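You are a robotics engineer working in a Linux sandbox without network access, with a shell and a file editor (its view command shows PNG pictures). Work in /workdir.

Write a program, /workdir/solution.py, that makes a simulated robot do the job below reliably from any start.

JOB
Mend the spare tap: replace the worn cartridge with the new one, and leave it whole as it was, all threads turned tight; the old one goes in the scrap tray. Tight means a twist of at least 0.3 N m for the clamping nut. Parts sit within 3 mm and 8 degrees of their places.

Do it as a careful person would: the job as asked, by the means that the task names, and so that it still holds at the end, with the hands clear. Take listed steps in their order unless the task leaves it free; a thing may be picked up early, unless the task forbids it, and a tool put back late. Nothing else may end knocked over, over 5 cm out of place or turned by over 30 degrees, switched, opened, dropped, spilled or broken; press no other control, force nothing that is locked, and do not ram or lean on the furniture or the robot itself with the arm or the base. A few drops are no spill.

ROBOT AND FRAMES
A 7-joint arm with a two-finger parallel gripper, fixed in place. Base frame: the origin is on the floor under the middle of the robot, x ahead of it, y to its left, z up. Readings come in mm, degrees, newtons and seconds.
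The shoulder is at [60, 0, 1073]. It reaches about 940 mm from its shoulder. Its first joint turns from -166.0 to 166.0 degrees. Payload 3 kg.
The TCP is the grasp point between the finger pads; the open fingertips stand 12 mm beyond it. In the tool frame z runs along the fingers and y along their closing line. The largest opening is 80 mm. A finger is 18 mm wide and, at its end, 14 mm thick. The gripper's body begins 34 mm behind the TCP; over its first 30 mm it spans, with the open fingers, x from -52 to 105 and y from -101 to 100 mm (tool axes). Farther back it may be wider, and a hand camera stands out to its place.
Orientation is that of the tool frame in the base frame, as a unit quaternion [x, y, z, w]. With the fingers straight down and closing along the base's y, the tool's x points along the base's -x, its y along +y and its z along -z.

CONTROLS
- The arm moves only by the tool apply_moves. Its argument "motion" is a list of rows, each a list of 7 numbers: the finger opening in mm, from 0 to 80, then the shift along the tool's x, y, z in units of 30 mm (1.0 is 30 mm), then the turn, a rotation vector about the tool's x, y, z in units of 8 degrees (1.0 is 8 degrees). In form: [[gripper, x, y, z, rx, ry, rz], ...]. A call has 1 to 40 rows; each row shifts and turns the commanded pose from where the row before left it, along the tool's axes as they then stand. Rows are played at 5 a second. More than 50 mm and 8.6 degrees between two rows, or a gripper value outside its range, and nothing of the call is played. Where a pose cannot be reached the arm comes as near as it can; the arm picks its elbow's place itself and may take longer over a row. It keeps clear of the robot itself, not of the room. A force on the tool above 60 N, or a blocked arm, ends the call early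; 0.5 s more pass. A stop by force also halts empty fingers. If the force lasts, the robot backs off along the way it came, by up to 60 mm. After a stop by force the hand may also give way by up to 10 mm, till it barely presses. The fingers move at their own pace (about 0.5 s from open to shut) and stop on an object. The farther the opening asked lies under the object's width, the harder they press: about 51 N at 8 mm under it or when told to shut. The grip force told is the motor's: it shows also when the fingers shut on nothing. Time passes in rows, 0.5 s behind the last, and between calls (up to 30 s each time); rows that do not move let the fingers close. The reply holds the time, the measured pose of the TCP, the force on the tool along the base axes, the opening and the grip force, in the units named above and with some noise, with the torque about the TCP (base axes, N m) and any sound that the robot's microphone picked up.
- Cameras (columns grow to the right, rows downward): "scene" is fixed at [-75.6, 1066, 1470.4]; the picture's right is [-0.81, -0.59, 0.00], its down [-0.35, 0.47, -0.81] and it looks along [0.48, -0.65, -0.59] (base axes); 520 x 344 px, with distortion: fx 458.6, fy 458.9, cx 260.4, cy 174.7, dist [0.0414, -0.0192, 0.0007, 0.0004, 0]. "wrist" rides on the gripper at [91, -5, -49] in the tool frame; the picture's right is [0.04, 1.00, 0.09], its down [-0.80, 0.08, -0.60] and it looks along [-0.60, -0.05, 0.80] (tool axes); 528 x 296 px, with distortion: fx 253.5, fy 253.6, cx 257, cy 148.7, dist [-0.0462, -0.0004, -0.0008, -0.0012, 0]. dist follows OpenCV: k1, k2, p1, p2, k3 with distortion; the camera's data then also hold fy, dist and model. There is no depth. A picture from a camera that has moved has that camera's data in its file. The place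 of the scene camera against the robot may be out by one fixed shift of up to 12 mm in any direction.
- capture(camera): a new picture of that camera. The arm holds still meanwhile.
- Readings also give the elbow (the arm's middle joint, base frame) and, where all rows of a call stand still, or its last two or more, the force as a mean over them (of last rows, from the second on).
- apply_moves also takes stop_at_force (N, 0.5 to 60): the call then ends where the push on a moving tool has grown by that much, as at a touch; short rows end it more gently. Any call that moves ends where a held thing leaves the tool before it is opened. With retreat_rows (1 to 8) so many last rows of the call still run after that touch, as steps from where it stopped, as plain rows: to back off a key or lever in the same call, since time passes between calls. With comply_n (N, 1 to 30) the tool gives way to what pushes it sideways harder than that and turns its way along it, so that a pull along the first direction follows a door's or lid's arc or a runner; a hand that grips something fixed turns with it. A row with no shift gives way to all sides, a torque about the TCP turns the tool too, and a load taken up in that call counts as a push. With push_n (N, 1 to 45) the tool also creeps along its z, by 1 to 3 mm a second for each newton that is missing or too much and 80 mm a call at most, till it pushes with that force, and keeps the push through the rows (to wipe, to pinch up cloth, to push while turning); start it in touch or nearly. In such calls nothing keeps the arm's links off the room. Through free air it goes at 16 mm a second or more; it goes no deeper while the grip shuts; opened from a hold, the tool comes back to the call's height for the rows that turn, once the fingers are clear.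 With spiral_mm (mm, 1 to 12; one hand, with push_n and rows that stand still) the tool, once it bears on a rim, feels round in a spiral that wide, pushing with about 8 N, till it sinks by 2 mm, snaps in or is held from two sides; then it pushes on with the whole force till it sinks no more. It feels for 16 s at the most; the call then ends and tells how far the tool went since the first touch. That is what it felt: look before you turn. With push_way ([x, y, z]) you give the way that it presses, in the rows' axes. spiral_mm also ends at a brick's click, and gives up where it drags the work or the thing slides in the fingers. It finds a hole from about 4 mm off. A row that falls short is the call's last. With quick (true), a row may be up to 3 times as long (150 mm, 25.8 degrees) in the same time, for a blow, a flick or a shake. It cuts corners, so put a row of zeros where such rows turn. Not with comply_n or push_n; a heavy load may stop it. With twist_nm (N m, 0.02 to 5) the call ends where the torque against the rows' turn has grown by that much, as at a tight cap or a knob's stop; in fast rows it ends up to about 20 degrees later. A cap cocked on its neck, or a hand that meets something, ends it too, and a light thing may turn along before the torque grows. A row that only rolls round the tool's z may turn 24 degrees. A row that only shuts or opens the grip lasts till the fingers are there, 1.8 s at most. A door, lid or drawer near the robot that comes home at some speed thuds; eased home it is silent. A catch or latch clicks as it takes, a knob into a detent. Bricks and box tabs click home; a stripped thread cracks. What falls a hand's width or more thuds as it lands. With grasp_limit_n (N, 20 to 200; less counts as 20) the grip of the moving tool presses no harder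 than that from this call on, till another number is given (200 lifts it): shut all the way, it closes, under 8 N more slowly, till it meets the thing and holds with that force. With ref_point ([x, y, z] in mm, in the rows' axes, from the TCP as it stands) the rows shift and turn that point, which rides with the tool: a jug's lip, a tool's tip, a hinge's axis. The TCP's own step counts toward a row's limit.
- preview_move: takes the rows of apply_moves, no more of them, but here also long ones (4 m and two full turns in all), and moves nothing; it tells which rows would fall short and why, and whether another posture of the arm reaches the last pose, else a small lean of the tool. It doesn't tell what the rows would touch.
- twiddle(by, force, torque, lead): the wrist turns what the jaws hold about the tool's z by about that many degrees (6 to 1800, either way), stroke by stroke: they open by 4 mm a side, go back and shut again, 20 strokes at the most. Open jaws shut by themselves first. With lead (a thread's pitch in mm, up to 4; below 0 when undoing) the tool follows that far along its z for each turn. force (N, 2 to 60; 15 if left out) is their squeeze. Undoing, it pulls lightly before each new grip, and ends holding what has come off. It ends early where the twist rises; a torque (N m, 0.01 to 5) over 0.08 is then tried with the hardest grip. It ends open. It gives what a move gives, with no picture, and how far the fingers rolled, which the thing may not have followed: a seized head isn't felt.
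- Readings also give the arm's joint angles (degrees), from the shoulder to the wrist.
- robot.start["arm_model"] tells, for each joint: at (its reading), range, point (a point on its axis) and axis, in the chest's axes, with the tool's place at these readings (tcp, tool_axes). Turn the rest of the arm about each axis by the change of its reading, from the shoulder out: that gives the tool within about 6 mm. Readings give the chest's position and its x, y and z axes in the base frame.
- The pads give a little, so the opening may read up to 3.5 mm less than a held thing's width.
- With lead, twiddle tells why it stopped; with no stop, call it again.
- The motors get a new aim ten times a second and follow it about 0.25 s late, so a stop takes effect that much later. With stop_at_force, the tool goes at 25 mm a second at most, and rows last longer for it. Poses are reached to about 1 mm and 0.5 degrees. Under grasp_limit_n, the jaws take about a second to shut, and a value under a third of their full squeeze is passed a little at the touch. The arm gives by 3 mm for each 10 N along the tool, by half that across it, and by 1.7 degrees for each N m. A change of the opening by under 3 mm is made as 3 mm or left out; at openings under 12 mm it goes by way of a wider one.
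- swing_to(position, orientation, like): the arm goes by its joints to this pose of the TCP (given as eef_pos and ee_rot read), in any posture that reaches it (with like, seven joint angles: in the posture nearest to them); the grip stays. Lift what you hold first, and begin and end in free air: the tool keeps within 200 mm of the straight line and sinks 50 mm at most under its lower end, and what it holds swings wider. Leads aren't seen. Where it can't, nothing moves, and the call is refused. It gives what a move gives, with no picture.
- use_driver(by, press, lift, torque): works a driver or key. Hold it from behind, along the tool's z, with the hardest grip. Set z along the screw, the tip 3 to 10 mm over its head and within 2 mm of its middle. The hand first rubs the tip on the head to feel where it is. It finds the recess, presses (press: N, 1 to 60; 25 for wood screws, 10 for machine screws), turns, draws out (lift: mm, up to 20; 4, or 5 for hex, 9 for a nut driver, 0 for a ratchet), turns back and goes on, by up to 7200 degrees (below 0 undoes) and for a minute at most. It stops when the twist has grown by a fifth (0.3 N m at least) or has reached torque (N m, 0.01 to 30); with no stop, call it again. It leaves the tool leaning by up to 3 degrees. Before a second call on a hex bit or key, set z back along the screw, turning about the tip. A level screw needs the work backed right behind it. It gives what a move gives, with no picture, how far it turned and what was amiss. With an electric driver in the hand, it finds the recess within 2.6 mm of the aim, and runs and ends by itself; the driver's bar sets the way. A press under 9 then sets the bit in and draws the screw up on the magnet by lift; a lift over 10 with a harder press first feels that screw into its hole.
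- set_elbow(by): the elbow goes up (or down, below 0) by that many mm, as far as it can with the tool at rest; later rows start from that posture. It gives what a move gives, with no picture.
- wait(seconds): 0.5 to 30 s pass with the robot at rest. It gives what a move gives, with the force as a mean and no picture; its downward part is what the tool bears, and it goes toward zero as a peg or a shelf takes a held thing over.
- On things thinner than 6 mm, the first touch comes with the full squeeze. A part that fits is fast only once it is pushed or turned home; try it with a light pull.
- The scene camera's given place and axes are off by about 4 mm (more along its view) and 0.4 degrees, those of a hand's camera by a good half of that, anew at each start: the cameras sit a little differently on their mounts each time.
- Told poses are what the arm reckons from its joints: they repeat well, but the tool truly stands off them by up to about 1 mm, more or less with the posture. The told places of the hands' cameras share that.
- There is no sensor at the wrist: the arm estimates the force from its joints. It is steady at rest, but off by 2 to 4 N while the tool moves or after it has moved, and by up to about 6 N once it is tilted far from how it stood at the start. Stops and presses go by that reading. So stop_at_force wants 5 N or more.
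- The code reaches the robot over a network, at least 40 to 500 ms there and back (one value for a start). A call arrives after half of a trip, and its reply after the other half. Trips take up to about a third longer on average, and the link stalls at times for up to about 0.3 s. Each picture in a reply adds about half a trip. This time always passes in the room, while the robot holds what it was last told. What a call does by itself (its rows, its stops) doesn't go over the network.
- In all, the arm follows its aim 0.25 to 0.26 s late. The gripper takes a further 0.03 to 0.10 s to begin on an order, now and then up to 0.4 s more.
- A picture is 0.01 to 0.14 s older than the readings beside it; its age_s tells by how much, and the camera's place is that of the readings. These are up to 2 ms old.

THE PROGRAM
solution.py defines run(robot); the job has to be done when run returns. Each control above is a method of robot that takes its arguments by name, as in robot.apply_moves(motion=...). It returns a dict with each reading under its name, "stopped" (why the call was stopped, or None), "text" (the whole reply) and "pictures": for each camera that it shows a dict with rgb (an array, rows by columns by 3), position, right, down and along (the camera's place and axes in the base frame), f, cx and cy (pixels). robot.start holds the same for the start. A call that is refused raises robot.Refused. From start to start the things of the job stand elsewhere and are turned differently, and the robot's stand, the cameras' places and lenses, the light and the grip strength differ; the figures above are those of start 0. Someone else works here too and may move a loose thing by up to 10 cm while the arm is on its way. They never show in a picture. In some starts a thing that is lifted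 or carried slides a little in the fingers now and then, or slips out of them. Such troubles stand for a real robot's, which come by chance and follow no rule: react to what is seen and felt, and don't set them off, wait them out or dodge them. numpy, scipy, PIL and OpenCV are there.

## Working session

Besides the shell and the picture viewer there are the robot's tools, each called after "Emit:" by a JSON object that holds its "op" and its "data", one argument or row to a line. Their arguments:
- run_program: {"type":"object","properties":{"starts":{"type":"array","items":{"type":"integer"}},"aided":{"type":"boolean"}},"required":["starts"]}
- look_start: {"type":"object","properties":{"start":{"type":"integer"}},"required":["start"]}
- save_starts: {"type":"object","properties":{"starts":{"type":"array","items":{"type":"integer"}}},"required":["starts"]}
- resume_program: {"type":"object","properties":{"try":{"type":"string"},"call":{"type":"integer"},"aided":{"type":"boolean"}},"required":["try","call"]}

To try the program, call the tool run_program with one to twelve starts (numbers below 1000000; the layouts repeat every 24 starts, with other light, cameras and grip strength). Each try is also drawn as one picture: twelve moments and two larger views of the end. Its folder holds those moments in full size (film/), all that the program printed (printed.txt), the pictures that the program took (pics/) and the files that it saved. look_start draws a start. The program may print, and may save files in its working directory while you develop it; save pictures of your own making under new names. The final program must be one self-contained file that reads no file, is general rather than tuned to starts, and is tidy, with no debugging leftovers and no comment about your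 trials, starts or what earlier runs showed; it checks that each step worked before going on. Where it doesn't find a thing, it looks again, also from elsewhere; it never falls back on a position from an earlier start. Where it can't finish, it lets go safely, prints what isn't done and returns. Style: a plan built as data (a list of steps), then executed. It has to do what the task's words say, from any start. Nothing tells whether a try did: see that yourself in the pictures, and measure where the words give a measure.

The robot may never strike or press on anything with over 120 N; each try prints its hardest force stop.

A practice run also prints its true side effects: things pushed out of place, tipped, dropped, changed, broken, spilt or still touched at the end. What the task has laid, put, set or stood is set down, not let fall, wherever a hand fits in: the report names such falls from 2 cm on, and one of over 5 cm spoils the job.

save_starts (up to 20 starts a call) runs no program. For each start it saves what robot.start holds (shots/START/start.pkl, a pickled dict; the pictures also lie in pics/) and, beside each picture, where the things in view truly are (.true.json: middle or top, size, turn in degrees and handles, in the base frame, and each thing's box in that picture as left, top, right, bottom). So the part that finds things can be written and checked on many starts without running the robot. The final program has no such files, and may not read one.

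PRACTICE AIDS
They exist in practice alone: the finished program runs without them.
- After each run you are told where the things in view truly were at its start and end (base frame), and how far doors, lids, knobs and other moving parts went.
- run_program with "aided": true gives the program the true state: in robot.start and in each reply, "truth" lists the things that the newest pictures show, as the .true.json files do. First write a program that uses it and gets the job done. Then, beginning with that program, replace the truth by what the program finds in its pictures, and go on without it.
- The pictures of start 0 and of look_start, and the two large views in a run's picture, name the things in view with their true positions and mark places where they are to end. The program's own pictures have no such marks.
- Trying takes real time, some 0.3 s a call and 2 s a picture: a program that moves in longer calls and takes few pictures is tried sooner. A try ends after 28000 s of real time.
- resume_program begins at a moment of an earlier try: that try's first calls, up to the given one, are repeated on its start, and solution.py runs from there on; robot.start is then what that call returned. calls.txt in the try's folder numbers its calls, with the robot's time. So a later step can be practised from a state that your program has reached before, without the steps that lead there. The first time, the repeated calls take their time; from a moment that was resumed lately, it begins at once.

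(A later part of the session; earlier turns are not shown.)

```bash
cd /workdir/dev; cat src/35_things.py src/40_vision.py
```

```text
# ---------------------------------------------------------------- the things of the job, at nominal size

@dataclass(frozen=True)
class Hold:
    """A place to hold a thing that slants by an angle in the given range; the fingers close across the axis."""
    point: tuple
    width: float
    slants: tuple = (0.0, 90.0)
    axis: tuple = (0.0, 0.0, 1.0)


@dataclass(frozen=True, eq=False)
class Kind:
    """What a thing looks like, how it is held and where it sits on the tap."""
    name: str
    shape: Shape
    patch: tuple            # a ring (radius, height) on which its colour shows
    tint: tuple = None      # log(red / green) and log(blue / green) against white; None for chrome
    period: float = 360.0   # the turn after which it looks the same; 0 if it is round
    rests: tuple = ()       # its other ways of lying, as the directions in its frame that point up
    steady: float = 45.0    # the tilt from which it is sure to settle on its foot
    holds: tuple = ()       # it is fitted by the first
    top: tuple = None       # (opening, height): how and where the fingertips bear on it from above
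    entry: float = 0.0      # how far over its seat it comes free of the tap
    snug: float = 0.0       # how near to its seat it slides without force, at the least

    def middle(self, pose, size):
        return pose.world(UP * self.patch[1] * size)


BOARD_BOX = Box((0.0, 0.0, 12.8), (47.85, 67.1, 12.8))
SPOUT_BOX = Box((0.0, -100.0, 76.0), (84.0, 7.0, 7.0), 18.0, -90.0)
LEVER_BOX = Box((54.0, 0.0, 24.0), (37.0, 6.8, 2.05), 12.6)
RIB_BOX = Box((17.2, 0.0, 22.0), (1.0, 2.2, 4.7))
BROWN = (0.23, -0.25)
OVERTURNED, ON_ITS_SIDE = (0.0, 0.0, -1.0), (1.0, 0.0, 0.0)
STANDING, LYING = (0.0, 30.0), (60.0, 90.0)
TRAY_FLOOR = 4.0
PITCH = 1.5

BODY = Shape([(24.0, 25.6), (24.0, 97.0), (18.0, 97.0), (18.0, 108.5)], boxes=[BOARD_BOX, SPOUT_BOX])
BOARD = Shape(boxes=[BOARD_BOX])
TAP = Kind(
    "tap", Shape([(24.0, 25.6), (24.0, 116.0), (21.3, 124.0), (20.3, 144.0)], rims=[(20.3, 144.0)],
                 boxes=[BOARD_BOX, SPOUT_BOX, replace(LEVER_BOX, middle=(54.0, 0.0, 148.0))]),
    (40.0, 24.0), BROWN)
TRAY = Kind(
    "scrap tray", Shape(boxes=[Box((0.0, 0.0, 20.0), (47.0, 47.0, 1.0))]), (38.0, 15.0), (0.8, -0.05), 90.0)
HANDLE = Kind(
    "handle", Shape([(21.2, 0.0), (21.5, 10.0), (20.3, 20.2), (16.0, 22.0), (8.0, 23.5)],
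                    rims=[(21.2, 0.0), (20.3, 20.2)], boxes=[LEVER_BOX], edge_gap=8.0),
    (12.0, 15.0), rests=((0.11, 0.0, -0.99), (-0.15, 0.99, 0.0), (-0.15, -0.99, 0.0)),
    holds=(Hold((0.0, 0.0, 15.0), 42.6), Hold((0.0, 0.0, 1.0), 42.4, LYING),
           Hold((42.0, 0.0, 21.3), 17.5, STANDING, (1.0, 0.0, 0.22)),
           Hold((42.0, 0.0, 21.3), 6.0, LYING, (1.0, 0.0, 0.22))),
    top=(0.0, 24.0), entry=14.5, snug=10.0)
DOME = Kind(
    "dome", Shape([(24.0, 0.0), (24.15, 18.8), (20.0, 22.0), (13.5, 24.9)],
                  [(22.5, 0.0), (22.5, 17.5), (12.0, 23.4), (12.0, 24.9)],
                  [(24.0, 0.0), (24.15, 18.8), (12.0, 23.6), (12.35, 24.5)]),
    (18.0, 15.0), period=0.0, rests=(OVERTURNED, ON_ITS_SIDE),
    holds=(Hold((0.0, 0.0, 14.0), 48.2), Hold((16.0, 0.0, 12.4), 24.9, LYING, (0.0, 1.0, 0.0))),
    top=(26.0, 24.9), entry=41.5, snug=8.0)
NUT = Kind(
    "nut", Shape([(21.9, 0.0), (21.95, 12.0), (20.5, 13.4)], [(19.0, 0.0), (19.0, 11.0), (11.7, 11.0), (11.7, 13.4)],
                 [(21.5, 0.0), (21.95, 12.0), (11.7, 11.0), (11.5, 12.2), (11.7, 13.4)]),
    (17.5, 10.0), (0.24, -0.9), 0.0, rests=(OVERTURNED, ON_ITS_SIDE),
    holds=(Hold((0.0, 0.0, 14.0), 43.9), Hold((16.0, 0.0, 6.7), 13.4, LYING, (0.0, 1.0, 0.0))),
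    top=(29.0, 13.4), entry=38.0, snug=9.0)
NEW = Kind(
    "new cartridge", Shape([(16.0, 0.0), (16.0, 31.1), (11.3, 31.1), (11.3, 41.2)],
                           rims=[(16.0, 6.5), (16.0, 31.1), (11.5, 41.2)],
                           boxes=[Box((0.0, 0.0, 50.7), (4.25, 4.25, 8.3)), RIB_BOX]),
    (8.0, 24.0), (-0.45, 0.52), rests=(ON_ITS_SIDE,), steady=30.0,
    holds=(Hold((0.0, 0.0, 45.0), 22.6, STANDING), Hold((0.0, 0.0, 24.0), 32.0),
           Hold((0.0, 0.0, 29.7), 59.5, LYING, (0.0, 1.0, 0.0))),
    top=(0.0, 59.5), entry=29.5, snug=23.0)
WORN = replace(NEW, name="worn cartridge", tint=BROWN)
SEATS = {HANDLE: 123.9, DOME: 96.6, NUT: 100.3, WORN: 79.2}


# ---------------------------------------------------------------- pictures

def sample(image, pixels):
    return map_coordinates(image, [pixels[..., 1], pixels[..., 0]], order=1, mode="constant")


class View:
    """One picture with its camera."""

    def __init__(self, picture):
        self.rgb = picture["rgb"].astype(np.float32)
        axes = np.column_stack([picture["right"], picture["down"], picture["along"]])
        self.told = self.camera = Pose(np.array(picture["position"], float), axes)
        self.clear = np.pad(np.ones(np.array(self.rgb.shape[:2]) - 8, np.uint8), 4)
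        self.focal = np.array([picture["f"], picture.get("fy", picture["f"])])
        self.centre = np.array([picture["cx"], picture["cy"]])
        self.distortion = np.array(picture.get("dist", np.zeros(5)), float)
        red, green, blue = cv2.split(cv2.GaussianBlur(self.rgb, (0, 0), 0.8))
        grey = (red + green + blue) / 3.0
        layers = np.dstack([grey, 1.5 * (red - green), 1.5 * (blue - green)]) / (np.median(grey) + 20.0)
        dy, dx = np.gradient(layers, axis=(0, 1))
        self.tensor = [(dx * dx).sum(axis=2), (dx * dy).sum(axis=2), (dy * dy).sum(axis=2)]
        strength = self.tensor[0] + self.tensor[2]
        self.faint = max(6.0 * float(np.percentile(strength, 25)), 0.012 ** 2)
        self.grain = np.dstack([self.tensor[0] - self.tensor[2], 2.0 * self.tensor[1]]) / (strength + self.faint)[..., None]
        self.soft_grain = cv2.GaussianBlur(self.grain, (0, 0), 1.2)
        self.grey, self.red = grey, red
        self.roughness = np.hypot(*np.gradient(np.log(grey + 15.0)))
        tint = np.log(np.dstack([red, blue]) + 8.0) - np.log(green + 8.0)[..., None]
        self.tint = tint - np.median(tint[grey >= np.percentile(grey, 60)], axis=0)

    def remount(self, error):
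        """Corrects the camera's place by a shift and a turn, both in the camera's own axes."""
        self.camera = self.told @ Pose(error[:3], turn(error[3:]))

    def project(self, points):
        local = self.camera.local(points)
        x, y = (local[..., axis] / np.maximum(local[..., 2], 1.0) for axis in (0, 1))
        k1, k2, p1, p2, k3 = self.distortion
        r2 = np.minimum(x * x + y * y, 3.0)
        gain = 1.0 + r2 * (k1 + r2 * (k2 + r2 * k3))
        return self.centre + self.focal * np.stack([x * gain + 2.0 * p1 * x * y + p2 * (r2 + 2.0 * x * x),
                                                    y * gain + 2.0 * p2 * x * y + p1 * (r2 + 2.0 * y * y)], axis=-1)

    def cover(self, lump):
        """Marks what a convex thing in the foreground hides."""
        hull = cv2.convexHull(np.int32(np.clip(self.project(lump), -5000.0, 5000.0)))
        cv2.fillConvexPoly(self.clear, hull, 0)
        cv2.polylines(self.clear, [hull], True, 0, 5)

    def shows(self, points):
        return self.read(self.clear, points) > 0

    def lines_of(self, shape, pose, size):
        """The shape's seen lines: their points in the shape's frame, and their normals in the picture."""
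        lines = shape.drawing(pose.local(self.camera.origin) / size)
        points = pose.world(lines[:, :3] * size)
        run = self.project(points + 0.5 * lines[:, 3:] @ pose.axes.T) - self.project(points)
        normals = run[:, ::-1] * [1.0, -1.0] / (np.linalg.norm(run, axis=1, keepdims=True) + 1e-9)
        seen = self.shows(points)
        return lines[seen, :3], normals[seen]

    def read(self, layer, points):
        pixels = np.rint(self.project(points)).astype(int)
        return layer[np.clip(pixels[..., 1], 0, layer.shape[0] - 1), np.clip(pixels[..., 0], 0, layer.shape[1] - 1)]

    def likeness(self, points, tint):
        """Per point, from 0 to 1: how well the picture has that colour there."""
        if tint is None:
            return np.interp(np.linalg.norm(self.read(self.tint, points), axis=-1), [0.3, 0.5], [1.0, 0.0])
        found = self.read(self.tint, points) @ np.array([tint, [-tint[1], tint[0]]]).T / np.dot(tint, tint)
        strength, aside = found[..., 0], found[..., 1]
        hue = np.exp(-(aside / (0.15 + 0.25 * np.abs(strength))) ** 2)
        return hue * np.interp(strength, [0.2, 0.6, 1.7, 2.3], [0.0, 1.0, 1.0, 0.0])

    def bare(self, points):
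        """Whether the points look like bare table: grey and smooth."""
        return (np.linalg.norm(self.read(self.tint, points), axis=-1) < 0.085) & (self.read(self.roughness, points) < 0.09)

    def foreign(self, points, known):
        """Whether the points have a strong colour that is none of the known tints."""
        strong = np.linalg.norm(self.read(self.tint, points), axis=-1) > 0.5
        return strong & (sum(self.likeness(points, tint) for tint in known) < 0.1)

    def agreement(self, points, normals, soft=False):
        """Per point, from -1 to 1: how well the picture has an edge there that runs the right way."""
        found = self.read(self.soft_grain if soft else self.grain, points)
        return found[..., 0] * (normals[:, 0] ** 2 - normals[:, 1] ** 2) + found[..., 1] * 2.0 * normals.prod(axis=1)

    def nearest_edges(self, points, normals, reach):
        """For each point the best edge within reach (pixels) along its normal, and a weight for it."""
        steps = np.arange(-reach - 0.5, reach + 0.6, 0.25)
        pixels = self.project(points)[:, None] + normals[:, None] * steps[:, None]
        xx, xy, yy = (sample(layer, pixels) for layer in self.tensor)
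        nx, ny = normals[:, :1], normals[:, 1:]
        across = cv2.GaussianBlur(xx * nx * nx + 2.0 * xy * nx * ny + yy * ny * ny, (7, 1), 1.5)
        clear = np.clip(across / (xx + yy + self.faint), 0.0, 1.0) ** 2
        peaks = np.zeros_like(across, bool)
        peaks[:, 1:-1] = (across[:, 1:-1] >= across[:, :-2]) & (across[:, 1:-1] > across[:, 2:])
        merit = peaks * clear * np.abs(across) ** 0.25 * np.exp(-0.5 * (steps / reach) ** 2)
        best = (np.arange(len(points)), merit.argmax(axis=1))
        return pixels[best], (peaks * clear)[best]


def fit_lines(arrange, spread, reaches=(3.0, 3.0, 2.0, 2.0, 1.5, 1.5)):
    """Finds the numbers, near zero by their spread, for which arrange's (view, shape, pose, size) lie on edges."""
    spread = np.array(spread, float)
    numbers = np.zeros(len(spread))
    for reach in reaches:
        targets = []
        for view, shape, pose, size in arrange(numbers):
            points, normals = view.lines_of(shape, pose, size)
            edges = view.nearest_edges(pose.world(points * size), normals, reach) if len(points) else (normals, 0.0)
            targets.append((points, normals, *edges))

        def misses(trial):
            rows = [trial / spread]
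            for (view, _, pose, size), (points, normals, pixels, weights) in zip(arrange(trial), targets):
                miss = ((view.project(pose.world(points * size)) - pixels) * normals).sum(axis=1)
                rows.append(weights * miss / (1.0 + (3.0 * miss / reach) ** 2) ** 0.35)
            return np.concatenate(rows)

        numbers = least_squares(misses, numbers, x_scale=spread, method="lm", xtol=1e-4, ftol=1e-4).x
    return numbers
```

```bash
cd /workdir/dev; cat src/50_search.py src/60_bench.py
```

```text
# ---------------------------------------------------------------- finding things in pictures

def rate(views, kind, size, axes, origins, soft=False):
    """How well the thing, turned this way, fits the views at each of some places that lie close together."""
    edges, lines, colour, seen = 0.0, 20.0 * len(views), 0.0, 1.0
    for view in views:
        points, normals = view.lines_of(kind.shape, Pose(origins.mean(axis=0), axes), size)
        edges = edges + view.agreement(origins[:, None] + size * points @ axes.T, normals, soft).sum(axis=1)
        lines += len(points)
        patch = origins[:, None] + size * along_ring(*kind.patch, 6.0)[:, :3] @ axes.T
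        shown = view.shows(patch)
        colour, seen = colour + (view.likeness(patch, kind.tint) * shown).sum(axis=1), seen + shown.sum(axis=1)
    return edges / lines - np.maximum(0.5 - colour / seen, 0.0)


def match(views, kind, size, pose):
    return float(rate(views, kind, size, pose.axes, pose.origin[None])[0])


def best_near(views, kind, size, poses, offsets):
    """For each pose, the best one among its shifts by the offsets; the best first."""
    found = []
    for pose in poses:
        marks = rate(views, kind, size, pose.axes, pose.origin + offsets, soft=True)
        found.append((marks.max(), pose.shifted(offsets[marks.argmax()])))
    return [pose for _, pose in sorted(found, key=lambda pair: -pair[0])]


def refine(views, kind, size, pose, spread):
    """Lays the thing's lines on the edges by a shift and a turn about its middle, both within the spread."""
    middle = Pose.upright(kind.middle(pose, size))

    def moved(numbers):
        return middle @ Pose(numbers[:3], turn(numbers[3:])) @ middle.inverse() @ pose

    return moved(fit_lines(lambda numbers: [(view, kind.shape, moved(numbers), size) for view in views], spread))


def with_key(views, pose, size):
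    """How clearly the light top of a cartridge's rib shows, and the cartridge's pose with its front turned there."""
    angles = np.arange(360.0)
    points = pose.world(size * (17.3 * np.array([toward(angle) for angle in angles]) + 26.8 * UP))
    marks = np.zeros(360)
    for view in views:
        light = np.log(sample(view.red, view.project(points)) + 15.0)
        seen = view.shows(points) & (np.abs(wrap(angles - heading_of(pose.local(view.camera.origin)))) < 120.0)
        marks += seen * (light - np.maximum(np.roll(light, 17), np.roll(light, -17)))
    marks = gaussian_filter(np.maximum(marks, 0.0), 3.0, mode="wrap")
    return marks.max(), pose.spun(angles[marks.argmax()])


def mean_over(views, points, measure):
    """Per point, the mean of a measure over the views that show the point."""
    shown = np.array([view.shows(points) for view in views])
    return (np.array([measure(view) for view in views]) * shown).sum(axis=0) / (shown.sum(axis=0) + 0.1)


def blobs(views, kind, cells):
    """The places in a level grid of cells where something of the thing's colour and width shows, the best first."""
    points = cells + UP * kind.patch[1]
    marks = mean_over(views, points, lambda view: view.likeness(points, kind.tint))
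    radius = (kind.patch[0] + 8.0) / CELL
    marks = gaussian_filter(marks, 0.6 * radius) - gaussian_filter(marks, 1.5 * radius)
    peaks = (marks == maximum_filter(marks, int(2.0 * radius))) & (marks > 0.04)
    return cells[peaks][np.argsort(-marks[peaks])]


def cells_round(pose, reach):
    steps = span(reach, CELL)
    return pose.world(grid(steps, steps, [0.0])).reshape(len(steps), len(steps), 3)


def likely_taps(views):
    """Rough poses of what looks like the tap, the most likely first."""
    spots = blobs(views, TAP, cells_round(Pose.upright(at_height(SHOULDER, USUAL_TABLE)), 950.0))
    for spot in [spot for spot in spots if 350.0 < np.linalg.norm((spot - SHOULDER)[:2]) < 850.0][:3]:
        poses = [Pose.upright(spot, heading) for heading in range(0, 360, 6)]
        pose = best_near(views, TAP, 1.0, poses, grid(span(33.0, 3.0), span(33.0, 3.0), [0.0]))[0]
        if match(views, TAP, 1.0, pose) > 0.2:
            yield pose


def leaflet_behind(views, tap):
    """Points on the printed sheet that leans behind the tap: the plane on which all views show the same."""
    def sameness(plane):
        points = plane.world(grid(120.0 + span(96.0, 6.0), span(240.0, 6.0), [0.0])).reshape(33, -1, 3)
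        shown = np.array([view.shows(points) for view in views])
        grey = np.log([view.read(view.grey, points) + 15.0 for view in views])
        detail = np.tanh(10.0 * (grey - gaussian_filter(grey, (0, 2, 2)))) * shown
        power = (detail ** 2).sum(axis=0)
        return (detail.sum(axis=0) ** 2 - power).sum() / ((shown.sum(axis=0) - 1) * power + 0.01).sum()

    best = max((tap @ Box((-back, 0.0, 0.0), (), 61.0, 180.0 + angle).pose
                for back, angle in grid(np.arange(60.0, 230.0, 5.0), span(25.0, 2.5))), key=sameness)
    return best.world(grid(np.arange(0.0, 310.0, 12.0), span(420.0, 12.0), [0.0] if sameness(best) > 0.35 else []))


# ---------------------------------------------------------------- what stands where

class Bench:
    """The table with the tap, the loose things and what else is in the hand's way."""

    def __init__(self, tap, size):
        self.tap, self.size = tap, size
        self.table = tap.origin[2]
        self.places = {kind: tap.shifted(UP * height * size) for kind, height in SEATS.items()}
        self.cells = cells_round(tap @ Pose.upright([80.0, 60.0, 0.0]), 400.0)
        self.margin = np.zeros(self.cells.shape[:2])
        self.clutter = self.leaflet = np.zeros((0, 3))

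    def chart(self, views):
        """Notes how much bare table there is round each cell, and what stands on the table."""
        pieces, _ = label(mean_over(views, self.cells, lambda view: view.bare(self.cells)) > 0.4)
        near = pieces[np.linalg.norm(self.cells - self.tap.world([110.0, 0.0, 0.0]), axis=2) < 120.0]
        table = pieces == 1 + np.bincount(near, minlength=2)[1:].argmax()
        self.margin = np.maximum(self.margin, CELL * distance_transform_edt(table))
        if not len(self.leaflet):
            self.leaflet = leaflet_behind(views, self.tap)
        points, standing = self.cells[::2, ::2].reshape(-1, 3), [self.leaflet]
        for _ in range(8):
            points = points + UP * 11.0
            points = points[mean_over(views, points, lambda view: view.foreign(points, (TRAY.tint, NEW.tint))) > 0.92]
            standing.append(points)
        self.clutter = np.vstack(standing)

    def off_axis(self, pose):
        return np.linalg.norm(self.tap.local(pose.origin)[:2])

    def mounted(self, kind):
        """Whether the thing sits on the tap."""
        return kind in self.places and self.off_axis(self.places[kind]) < 15.0

    def lumps(self, kinds):
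        """The convex pieces of the tap's body and of these things."""
        things = [(BODY, self.tap)] + [(kind.shape, self.places[kind]) for kind in kinds]
        return [pose.world(self.size * lump) for shape, pose in things for lump in shape.lumps]

    def obstacles(self, without=None):
        return np.vstack([self.clutter] + self.lumps(kind for kind in self.places if kind is not without))

    def shade(self, view, point):
        """Marks what the tap hides in a view of the point."""
        eye = view.camera.origin
        for lump in self.lumps(filter(self.mounted, self.places)):
            if np.linalg.norm(lump.mean(axis=0) - eye) < np.linalg.norm(point - eye) - 15.0:
                view.cover(lump)
        return view

    def under(self, kind, point, inset=0.0):
        """Whether the tray, or the tap's board, is under the point."""
        box = kind.shape.boxes[0]
        pose = self.tap if kind is TAP else self.places.get(kind)
        return pose is not None and (np.abs(pose.local(point)[:2]) < np.array(box.half[:2]) - inset).all()

    def resting(self, kind, axes, point):
        """The pose of the thing, turned this way, that lies on what is under the point."""
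        floor = self.table + (2.0 * BOARD_BOX.half[2] * self.size if self.under(TAP, point)
                              else TRAY_FLOOR if kind is not TRAY and self.under(TRAY, point) else 0.0)
        origin = point - axes[:, 2] * kind.patch[1] * self.size
        foot = 0.0 if kind is TRAY else self.size * (kind.shape.skin @ axes[2]).min()
        return Pose(at_height(origin, floor - foot), axes)

    def recognise(self, views, kind, point):
        """How well the thing fits the views near the point, and its pose there."""
        found, heading = [], self.places.get(kind, self.tap).heading
        for up in (UP, *kind.rests):
            lying = turn(UP * heading) @ Rotation.align_vectors([UP], [up])[0].as_matrix()
            period = kind.period if abs(up[2]) == 1.0 else 360.0
            spin = 5.0 if period else 0.01
            poses = [self.resting(kind, turn(UP * angle) @ lying, point) for angle in np.arange(0.0, period or 1.0, 7.5)]
            best, *others = best_near(views, kind, self.size, poses, grid(span(30.0, 2.5), span(30.0, 2.5), [0.0]))
            unlike = [pose for pose in others if np.linalg.norm(turn_of(pose.axes @ best.axes.T)) > 30.0]
            for pose in [best, *others[:1], *unlike[:1]]:
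                pose = self.resting(kind, pose.axes, kind.middle(pose, self.size))
                flat = refine(views, kind, self.size, pose, [3.0, 3.0, 0.3, 0.01, 0.01, spin])
                propped = refine(views, kind, self.size, flat, [3.0, 3.0, 2.0, 8.0, 8.0, spin])
                found += [(match(views, kind, self.size, flat), flat), (match(views, kind, self.size, propped) - 0.07, propped)]
        mark, pose = max(found, key=lambda pair: pair[0])
        if kind is NEW and pose.tilt < 20.0:
            pose = with_key(views, pose, self.size)[1]
        return 0.0 if self.is_another(views, kind, pose) else mark, pose

    def is_another(self, views, kind, pose):
        """Whether what was taken for the thing is another part, known to be there."""
        return any(np.linalg.norm((place.origin - kind.middle(pose, self.size))[:2]) < 25.0
                   and match(views, other, self.size, place) > SURE
                   for other, place in self.places.items() if other is not kind and TRAY not in (kind, other))

    def outlines(self, views, kind):
        """The places where the outline of the thing's round body shows, however it lies; the best first."""
        body, spots = replace(kind, shape=kind.shape.body), []
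        turns = [np.eye(3), hand_down(0.0)] + [hand_down(heading, 90.0) for heading in range(0, 360, 24)]
        tiles = self.in_play(self.cells[::9, ::9].reshape(-1, 3))
        poses = [self.resting(body, axes, tile) for axes, tile in product(turns, tiles)]
        for pose in best_near(views, body, self.size, poses, grid(span(24.0, 3.0), span(24.0, 3.0), [0.0])):
            spot = kind.middle(pose, self.size)
            if all(np.linalg.norm(spot - other) > 35.0 for other in spots):
                spots.append(spot)
        return spots

    def sightings(self, views, kind):
        """Poses at which views from afar may show the thing, the most likely first."""
        spots = (self.outlines(views, kind)[:10] if kind.tint in (None, BROWN)
                 else self.in_play(blobs(views, kind, self.cells))[:3])
        found = [self.recognise(views, kind, spot) for spot in spots]
        return [pose for mark, pose in sorted(found, key=lambda pair: -pair[0]) if mark > 0.15]

    def in_play(self, points):
        """Those of the points that are on the table, before the leaflet."""
        return points[(self.from_edge(points) > -10.0) & (self.tap.local(points)[:, 0] > -170.0)]

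    def from_edge(self, points):
        """How far the points are within the table's edge."""
        outline = cv2.convexHull(np.float32(self.cells[self.margin > 25.0][:, :2]))
        return 25.0 + np.array([cv2.pointPolygonTest(outline, tuple(np.float32(point[:2])), True) for point in points])

    def room(self, hands, boxes, obstacles):
        """The least gap, up to 30, between a hand of these boxes at these poses and the obstacles."""
        gaps = [30.0]
        for hand in hands:
            local = hand.local(obstacles)
            local = local[(np.abs(local[:, 0]) < 145.0) & (np.abs(local[:, 1]) < 135.0) & (local[:, 2] < 130.0)]
            gaps += [box.distance(local).min(initial=30.0) for box in boxes]
            gaps.append(12.0 * (min(hand.world(box.corners)[:, 2].min() for box in boxes) - self.table))
        return min(gaps)

    def free_spots(self, kind):
        """Places on bare table, well away from its edge and from other things; the best first."""
        def apart(points):
            return KDTree(self.obstacles(kind)[:, :2]).query(points[..., :2])[0]

        chosen = (self.margin >= 35.0) & (self.tap.local(self.cells)[..., 0] > 40.0)
        spots, margin = self.cells[::3, ::3][chosen[::3, ::3]], self.margin[::3, ::3][chosen[::3, ::3]]
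        merit = (np.minimum(margin, 70.0) + np.minimum(apart(spots), 65.0) + 0.5 * np.minimum(self.from_edge(spots), 130.0)
                 - 0.2 * np.linalg.norm(spots - self.tap.origin, axis=1))
        return (spot for spot in spots[np.argsort(-merit)] if apart(spot) > 45.0)
```

```bash
cd /workdir/dev; cat src/70_worker.py
```

```text
# ---------------------------------------------------------------- looking, taking and setting down

@dataclass(frozen=True)
class Grasp:
    hand: Pose
    width: float
    opening: float
    room: float


def backed(hand, distance=65.0):
    return hand.shifted(-distance * hand.axes[:, 2])


def kept_over(hand, floor):
    """The hand, raised if need be so that its fingertips stay over that height."""
    return hand.shifted(UP * max(0.0, floor - hand.world(hand_boxes(0)[0].corners)[:, 2].min()))


def column(hand):
    """Poses on the hand's way straight up."""
    return [hand.shifted(UP * height) for height in (0.0, 45.0, 90.0)]


def approach(hand):
    """Poses on the hand's way out from a thing."""
    return [hand, backed(hand, 30.0), *column(backed(hand))]


class Worker:
    """The arm with its camera, what it knows of the bench and what it holds."""

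    PLAY = 16.0     # how much wider than a thing the fingers open
    SLIPPED = 0.75  # fingers that close to this share of a thing's width have lost it

    def __init__(self, robot):
        self.robot, self.arm = robot, Arm(robot)
        self.mount = self.arm.pose.inverse() @ View(robot.start["pictures"]["wrist"]).told
        self.camera_error = np.zeros(6)
        self.bench = self.held = self.held_width = self.grip = None

    def held_lumps(self):
        """What is in the fingers, in the hand's frame."""
        return [self.grip.world(self.bench.size * lump) for lump in self.held.shape.lumps] if self.held else []

    def has_room(self, hands, least):
        boxes = hand_boxes(round(max(self.arm.opening, self.arm.width))) + list(map(Box.around, self.held_lumps()))
        return self.bench.room(hands, boxes, self.bench.obstacles(self.held)) >= least

    def unwind(self):
        """Brings the arm back to its usual posture, in free air over where the hand is."""
        for hand in column(self.arm.pose) + column(self.arm.pose.shifted(UP * 135.0)):
            if self.has_room(column(hand), 29.0) and in_reach(hand.shifted(UP * 60.0)):
                self.arm.move(hand.shifted(UP * 60.0))
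                return self.arm.unwind()

    def travel(self, goal):
        """Goes up, across at a height that clears everything, and down."""
        if self.arm.askew:
            self.unwind()
        here = self.arm.pose
        for height in max(here.origin[2], goal.origin[2]) + np.arange(0.0, 320.0, 12.0):
            corners = [replace(pose, origin=at_height(pose.origin, height)) for pose in (here, goal)]
            across = [drawn_in(hand) for hand in corners[:1] + between(*corners, 19.0, self.arm.wound)]
            if self.has_room(across[1:], 18.0) and self.has_room(between(across[-1], goal, 20.0), 2.0):
                return self.arm.move(*across, goal)
        raise Trouble("there is no free way for the hand")

    def picture(self):
        view = View(self.robot.capture(camera="wrist")["pictures"]["wrist"])
        view.remount(self.camera_error)
        for lump in [box.corners for box in hand_boxes(round(self.arm.width))[:4]] + self.held_lumps():
            view.cover(self.arm.pose.world(lump))
        return view

    def look(self, target, heading, distance, lean=0.0):
        """A view of the target, from as near to that heading, distance and lean as the hand can go."""
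        if not self.held:
            self.arm.opening = 80.0
        changes = grid(span(120.0, 15.0), [0.0, 40.0, 80.0, 140.0], span(30.0, 10.0))
        for swing, farther, tip in changes[np.argsort(np.abs(changes) @ [1.0, 0.35, 1.6])]:
            axes = hand_down(heading + swing, lean + tip)
            hand = Pose(target - axes @ self.mount.world(np.array([0.0, -0.12, 1.0]) * (distance + farther)), axes)
            if in_reach(hand) and self.has_room(column(hand), 25.0):
                self.travel(hand)
                return self.picture()
        raise Trouble("the camera cannot be brought near")

    def look_round(self, swing=0.0):
        """Views of the tap and the table from several sides."""
        tap = self.bench.tap
        stations = (((110.0, 200.0, 0.0), 0.0, 370.0, 15.0), ((140.0, -80.0, 0.0), 15.0, 370.0, 15.0),
                    ((0.0, 0.0, 45.0), -45.0, 280.0, 0.0), ((0.0, 0.0, 45.0), 45.0, 280.0, 0.0),
                    ((0.0, 0.0, 45.0), 135.0, 280.0, 0.0), ((100.0, 170.0, 0.0), 130.0, 350.0, 10.0))
        return [self.look(tap.world(target), tap.heading + heading + swing, distance, lean)
                for target, heading, distance, lean in stations]

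    def take_stock(self, views):
        """Charts the table anew and notes where the loose things are."""
        bench = self.bench
        views = [bench.shade(view, bench.tap.origin) for view in views]
        bench.chart(views)
        for kind in dict.fromkeys([TRAY, NEW, *bench.places]):
            if kind is self.held or bench.mounted(kind):
                continue
            if kind not in bench.places or match(views, kind, bench.size, bench.places[kind]) < 0.3:
                for pose in bench.sightings(views, kind)[:1]:
                    bench.places[kind] = pose
        return views

    def guesses(self, kind):
        """Where to look for a thing: where it was, and then wherever views from afar suggest."""
        if kind in self.bench.places:
            yield self.bench.places[kind]
        for swing in (0.0, 35.0):
            print(f"looking for the {kind.name}")
            yield from self.bench.sightings(self.take_stock(self.look_round(swing)), kind)[:3]

    def locate(self, kind):
        """Finds a loose thing and measures its pose from four sides; returns those views."""
        bench = self.bench
        for guess in self.guesses(kind):
            point = kind.middle(guess, bench.size)
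            swings = np.array([132.0, 44.0, -44.0, -132.0]) * (1.0 if self.arm.wound > 0.0 else -1.0)
            views = [bench.shade(self.look(point, wrist_middle(point) + swing, 200.0), point) for swing in swings]
            mark, pose = bench.recognise(views, kind, point)
            if mark > SURE:
                bench.places[kind] = pose
                return views
        raise Trouble(f"the {kind.name} is nowhere to be seen")

    def still_there(self, kind):
        views, size = [self.picture()], self.bench.size
        pose = best_near(views, kind, size, [self.bench.places[kind]], grid(span(2.0, 0.5), span(2.0, 0.5), [0.0]))[0]
        return match(views, kind, size, pose) > 0.25

    def grasps(self, kind, hold, leans, play):
        """The ways to take a loose thing as it lies, with the fingers opened by so much more than its width."""
        bench, pose = self.bench, self.bench.places[kind]
        obstacles, own = bench.obstacles(kind), pose.world(bench.size * kind.shape.skin)
        point, axis = pose.world(np.multiply(hold.point, bench.size)), pose.axes @ hold.axis
        width, floor = hold.width * bench.size, own[:, 2].min() + 2.0
        if pose.tilt < 20.0:
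            floor = max(floor, point[2] - FINGERTIP)
        headings = heading_of(axis) + np.array([0, 180]) if abs(axis[2]) < 0.94 else pose.heading + span(175.0, 10.0)
        boxes = hand_boxes(round(width + play))
        for heading, lean in product(headings, leans):
            hand = kept_over(Pose(point, hand_down(heading, lean)), floor)
            if in_reach(hand, backed(hand)) and bench.room(approach(hand)[:2], boxes, own) > 2.0:
                room = bench.room(approach(hand), boxes, obstacles)
                if room > 2.0:
                    yield Grasp(hand, width, width + play, room)

    def close_on(self, kind, width, point):
        """Grips a thing where it is that wide; the fingers bring that point of it to their middle."""
        opening = self.arm.opening
        self.arm.fingers(0.0)
        if abs(self.arm.width + 1.0 - width) > min(6.0, 0.7 * width):
            self.arm.fingers(opening)
            raise Trouble(f"the fingers did not close on the {kind.name}")
        self.held, self.held_width = kind, self.arm.width
        self.arm.least_width = self.SLIPPED * self.arm.width
        hand = self.arm.pose
        self.grip = (hand.inverse() @ self.bench.places[kind]).shifted(hand.local(point) * [0.0, -1.0, 0.0])

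    def take(self, kind, grasp):
        """Picks a loose thing up, unless it has been moved meanwhile; tells whether it did."""
        self.arm.opening = grasp.opening
        self.travel(backed(grasp.hand))
        if not self.still_there(kind):
            return False
        self.arm.close_in(grasp.hand)
        self.close_on(kind, grasp.width, grasp.hand.origin)
        self.arm.move(backed(grasp.hand), step=12.0)
        return True

    def open_up(self):
        self.held, self.arm.least_width = None, -np.inf
        self.arm.fingers(self.held_width + self.PLAY)

    def let_go(self):
        """Opens and backs off; a leaning hand first draws out level, as a finger may be under the thing."""
        hand = self.arm.pose
        self.bench.places[self.held] = hand @ self.grip
        self.open_up()
        self.arm.move(hand.shifted(at_height(-40.0 * hand.axes[:, 2], 3.0)), backed(hand), step=10.0)

    def set_down(self, point, lean):
        """Sets the held thing down, if the hand has room and the place looks as expected; tells whether it did."""
        bench, kind = self.bench, self.held
        boxes, obstacles = hand_boxes(round(self.arm.width + self.PLAY)), bench.obstacles(kind)
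        in_tray, others = bench.under(TRAY, point), KDTree(obstacles[:, :2])
        options = []
        for swing in span(180.0, 15.0):
            pose = bench.resting(kind, hand_down(facing(self.arm.pose) + swing, lean) @ self.grip.axes, point)
            hand = kept_over(pose @ self.grip.inverse(), bench.table + 2.0)
            hands = approach(hand) + column(hand)
            if pose.tilt > kind.steady and not in_tray:     # it will be taken again, from the side of its top
                hands += approach(Pose(hand.origin + UP * 5.0, hand_down(heading_of(pose.axes[:, 2]), -27.0)))
            if in_reach(*hands):
                apart = 30.0 if in_tray else others.query(pose.world(bench.size * kind.shape.skin)[:, :2])[0].min()
                room = min(apart, bench.room(hands, boxes, obstacles))
                options += [(room - abs(swing) / 20.0, hand)] if room > 5.0 else []
        if not options:
            return False
        hand = max(options, key=lambda option: option[0])[1]
        self.travel(hand.shifted(UP * 90.0))
        if not (self.still_there(TRAY) if in_tray else self.looks_bare(point)):
            return False
        self.arm.move(hand.shifted(UP * 26.0), step=15.0)
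        if not self.arm.touch(40.0):
            raise Trouble(f"nothing bears the {kind.name}")
        self.let_go()
        return True

    def looks_bare(self, point):
        """Looks whether a spot is still free; what has been put there is noted as being in the way."""
        view = self.bench.shade(self.picture(), point)
        points = point + grid(span(27.0, 3.0), span(27.0, 3.0), [0.0])
        taken = view.shows(points) & ~view.bare(points)
        if taken.mean() > 0.08:
            self.bench.clutter = np.vstack([self.bench.clutter, *(points[taken] + UP * z for z in (20.0, 40.0, 60.0))])
        return taken.mean() <= 0.08

    def best_lean(self, kind, grip):
        """How far from standing a thing gripped this way can be set down, and the hand's lean for that.

        If it cannot be stood up, it is best laid on its side, as low as may be.
        """
        bench, options = self.bench, [(np.inf, 0.0)]
        for lean in np.arange(-45.0, 76.0, 2.5):
            pose = bench.resting(kind, hand_down(0.0, lean) @ grip.axes, SHOULDER)
            hand = kept_over(pose @ grip.inverse(), bench.table)
            low = kind.middle(pose, bench.size)[2] < bench.table + 34.0
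            if low and bench.room([hand], hand_boxes(80)[4:], np.zeros((0, 3))) > 20.0:
                lying = 45.0 + abs(pose.tilt - 90.0) + np.ptp(kind.shape.skin @ pose.axes[2])
                options.append((pose.tilt if pose.tilt < kind.steady else lying, lean))
        return min(options)

    def park(self):
        """Stands what is held on a free spot."""
        if self.held:
            lean = self.best_lean(self.held, self.grip)[1]
            if not any(self.set_down(spot, lean) for spot in self.bench.free_spots(self.held)):
                raise Trouble(f"there is no free spot for the {self.held.name}")

    def take_somehow(self, kind):
        """Picks up a thing that lies amiss, in the way that lets it be stood up best."""
        pose = self.bench.places[kind]

        def merit(grasp):
            return min(grasp.room, 12.0) + 0.1 * grasp.hand.tilt - self.best_lean(kind, grasp.hand.inverse() @ pose)[0]

        holds = [hold for hold in kind.holds if hold.slants[0] <= min(pose.tilt, 180.0 - pose.tilt) <= hold.slants[1]]
        for hold, play in product(holds, (self.PLAY, self.PLAY / 2.0)):
            grasps = list(self.grasps(kind, hold, np.arange(-35.0, 66.0, 5.0), play))
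            if grasps:
                return self.take(kind, max(grasps, key=merit))
        raise Trouble(f"the fingers cannot get at the {kind.name}")

    def fetch(self, kind, seat):
        """Picks a thing up squarely, so that it can go on its seat; it is first moved or righted if need be."""
        for _ in range(6):
            self.park()
            views, pose = self.locate(kind), self.bench.places[kind]
            ready = pose.tilt < 3.0 and (kind is not NEW or with_key(views, pose, self.bench.size)[0] > 0.3)
            grasps = [grasp for grasp in self.grasps(kind, kind.holds[0], [0.0], self.PLAY)
                      if ready and grasp.room > 5.0 and in_reach(seat @ pose.inverse() @ grasp.hand)]
            if not grasps:
                self.take_somehow(kind)
            elif self.take(kind, max(grasps, key=lambda g: g.room - abs(wrap(facing(g.hand) - pose.heading)) / 20.0)):
                return
        raise Trouble(f"the {kind.name} could not be picked up")
```

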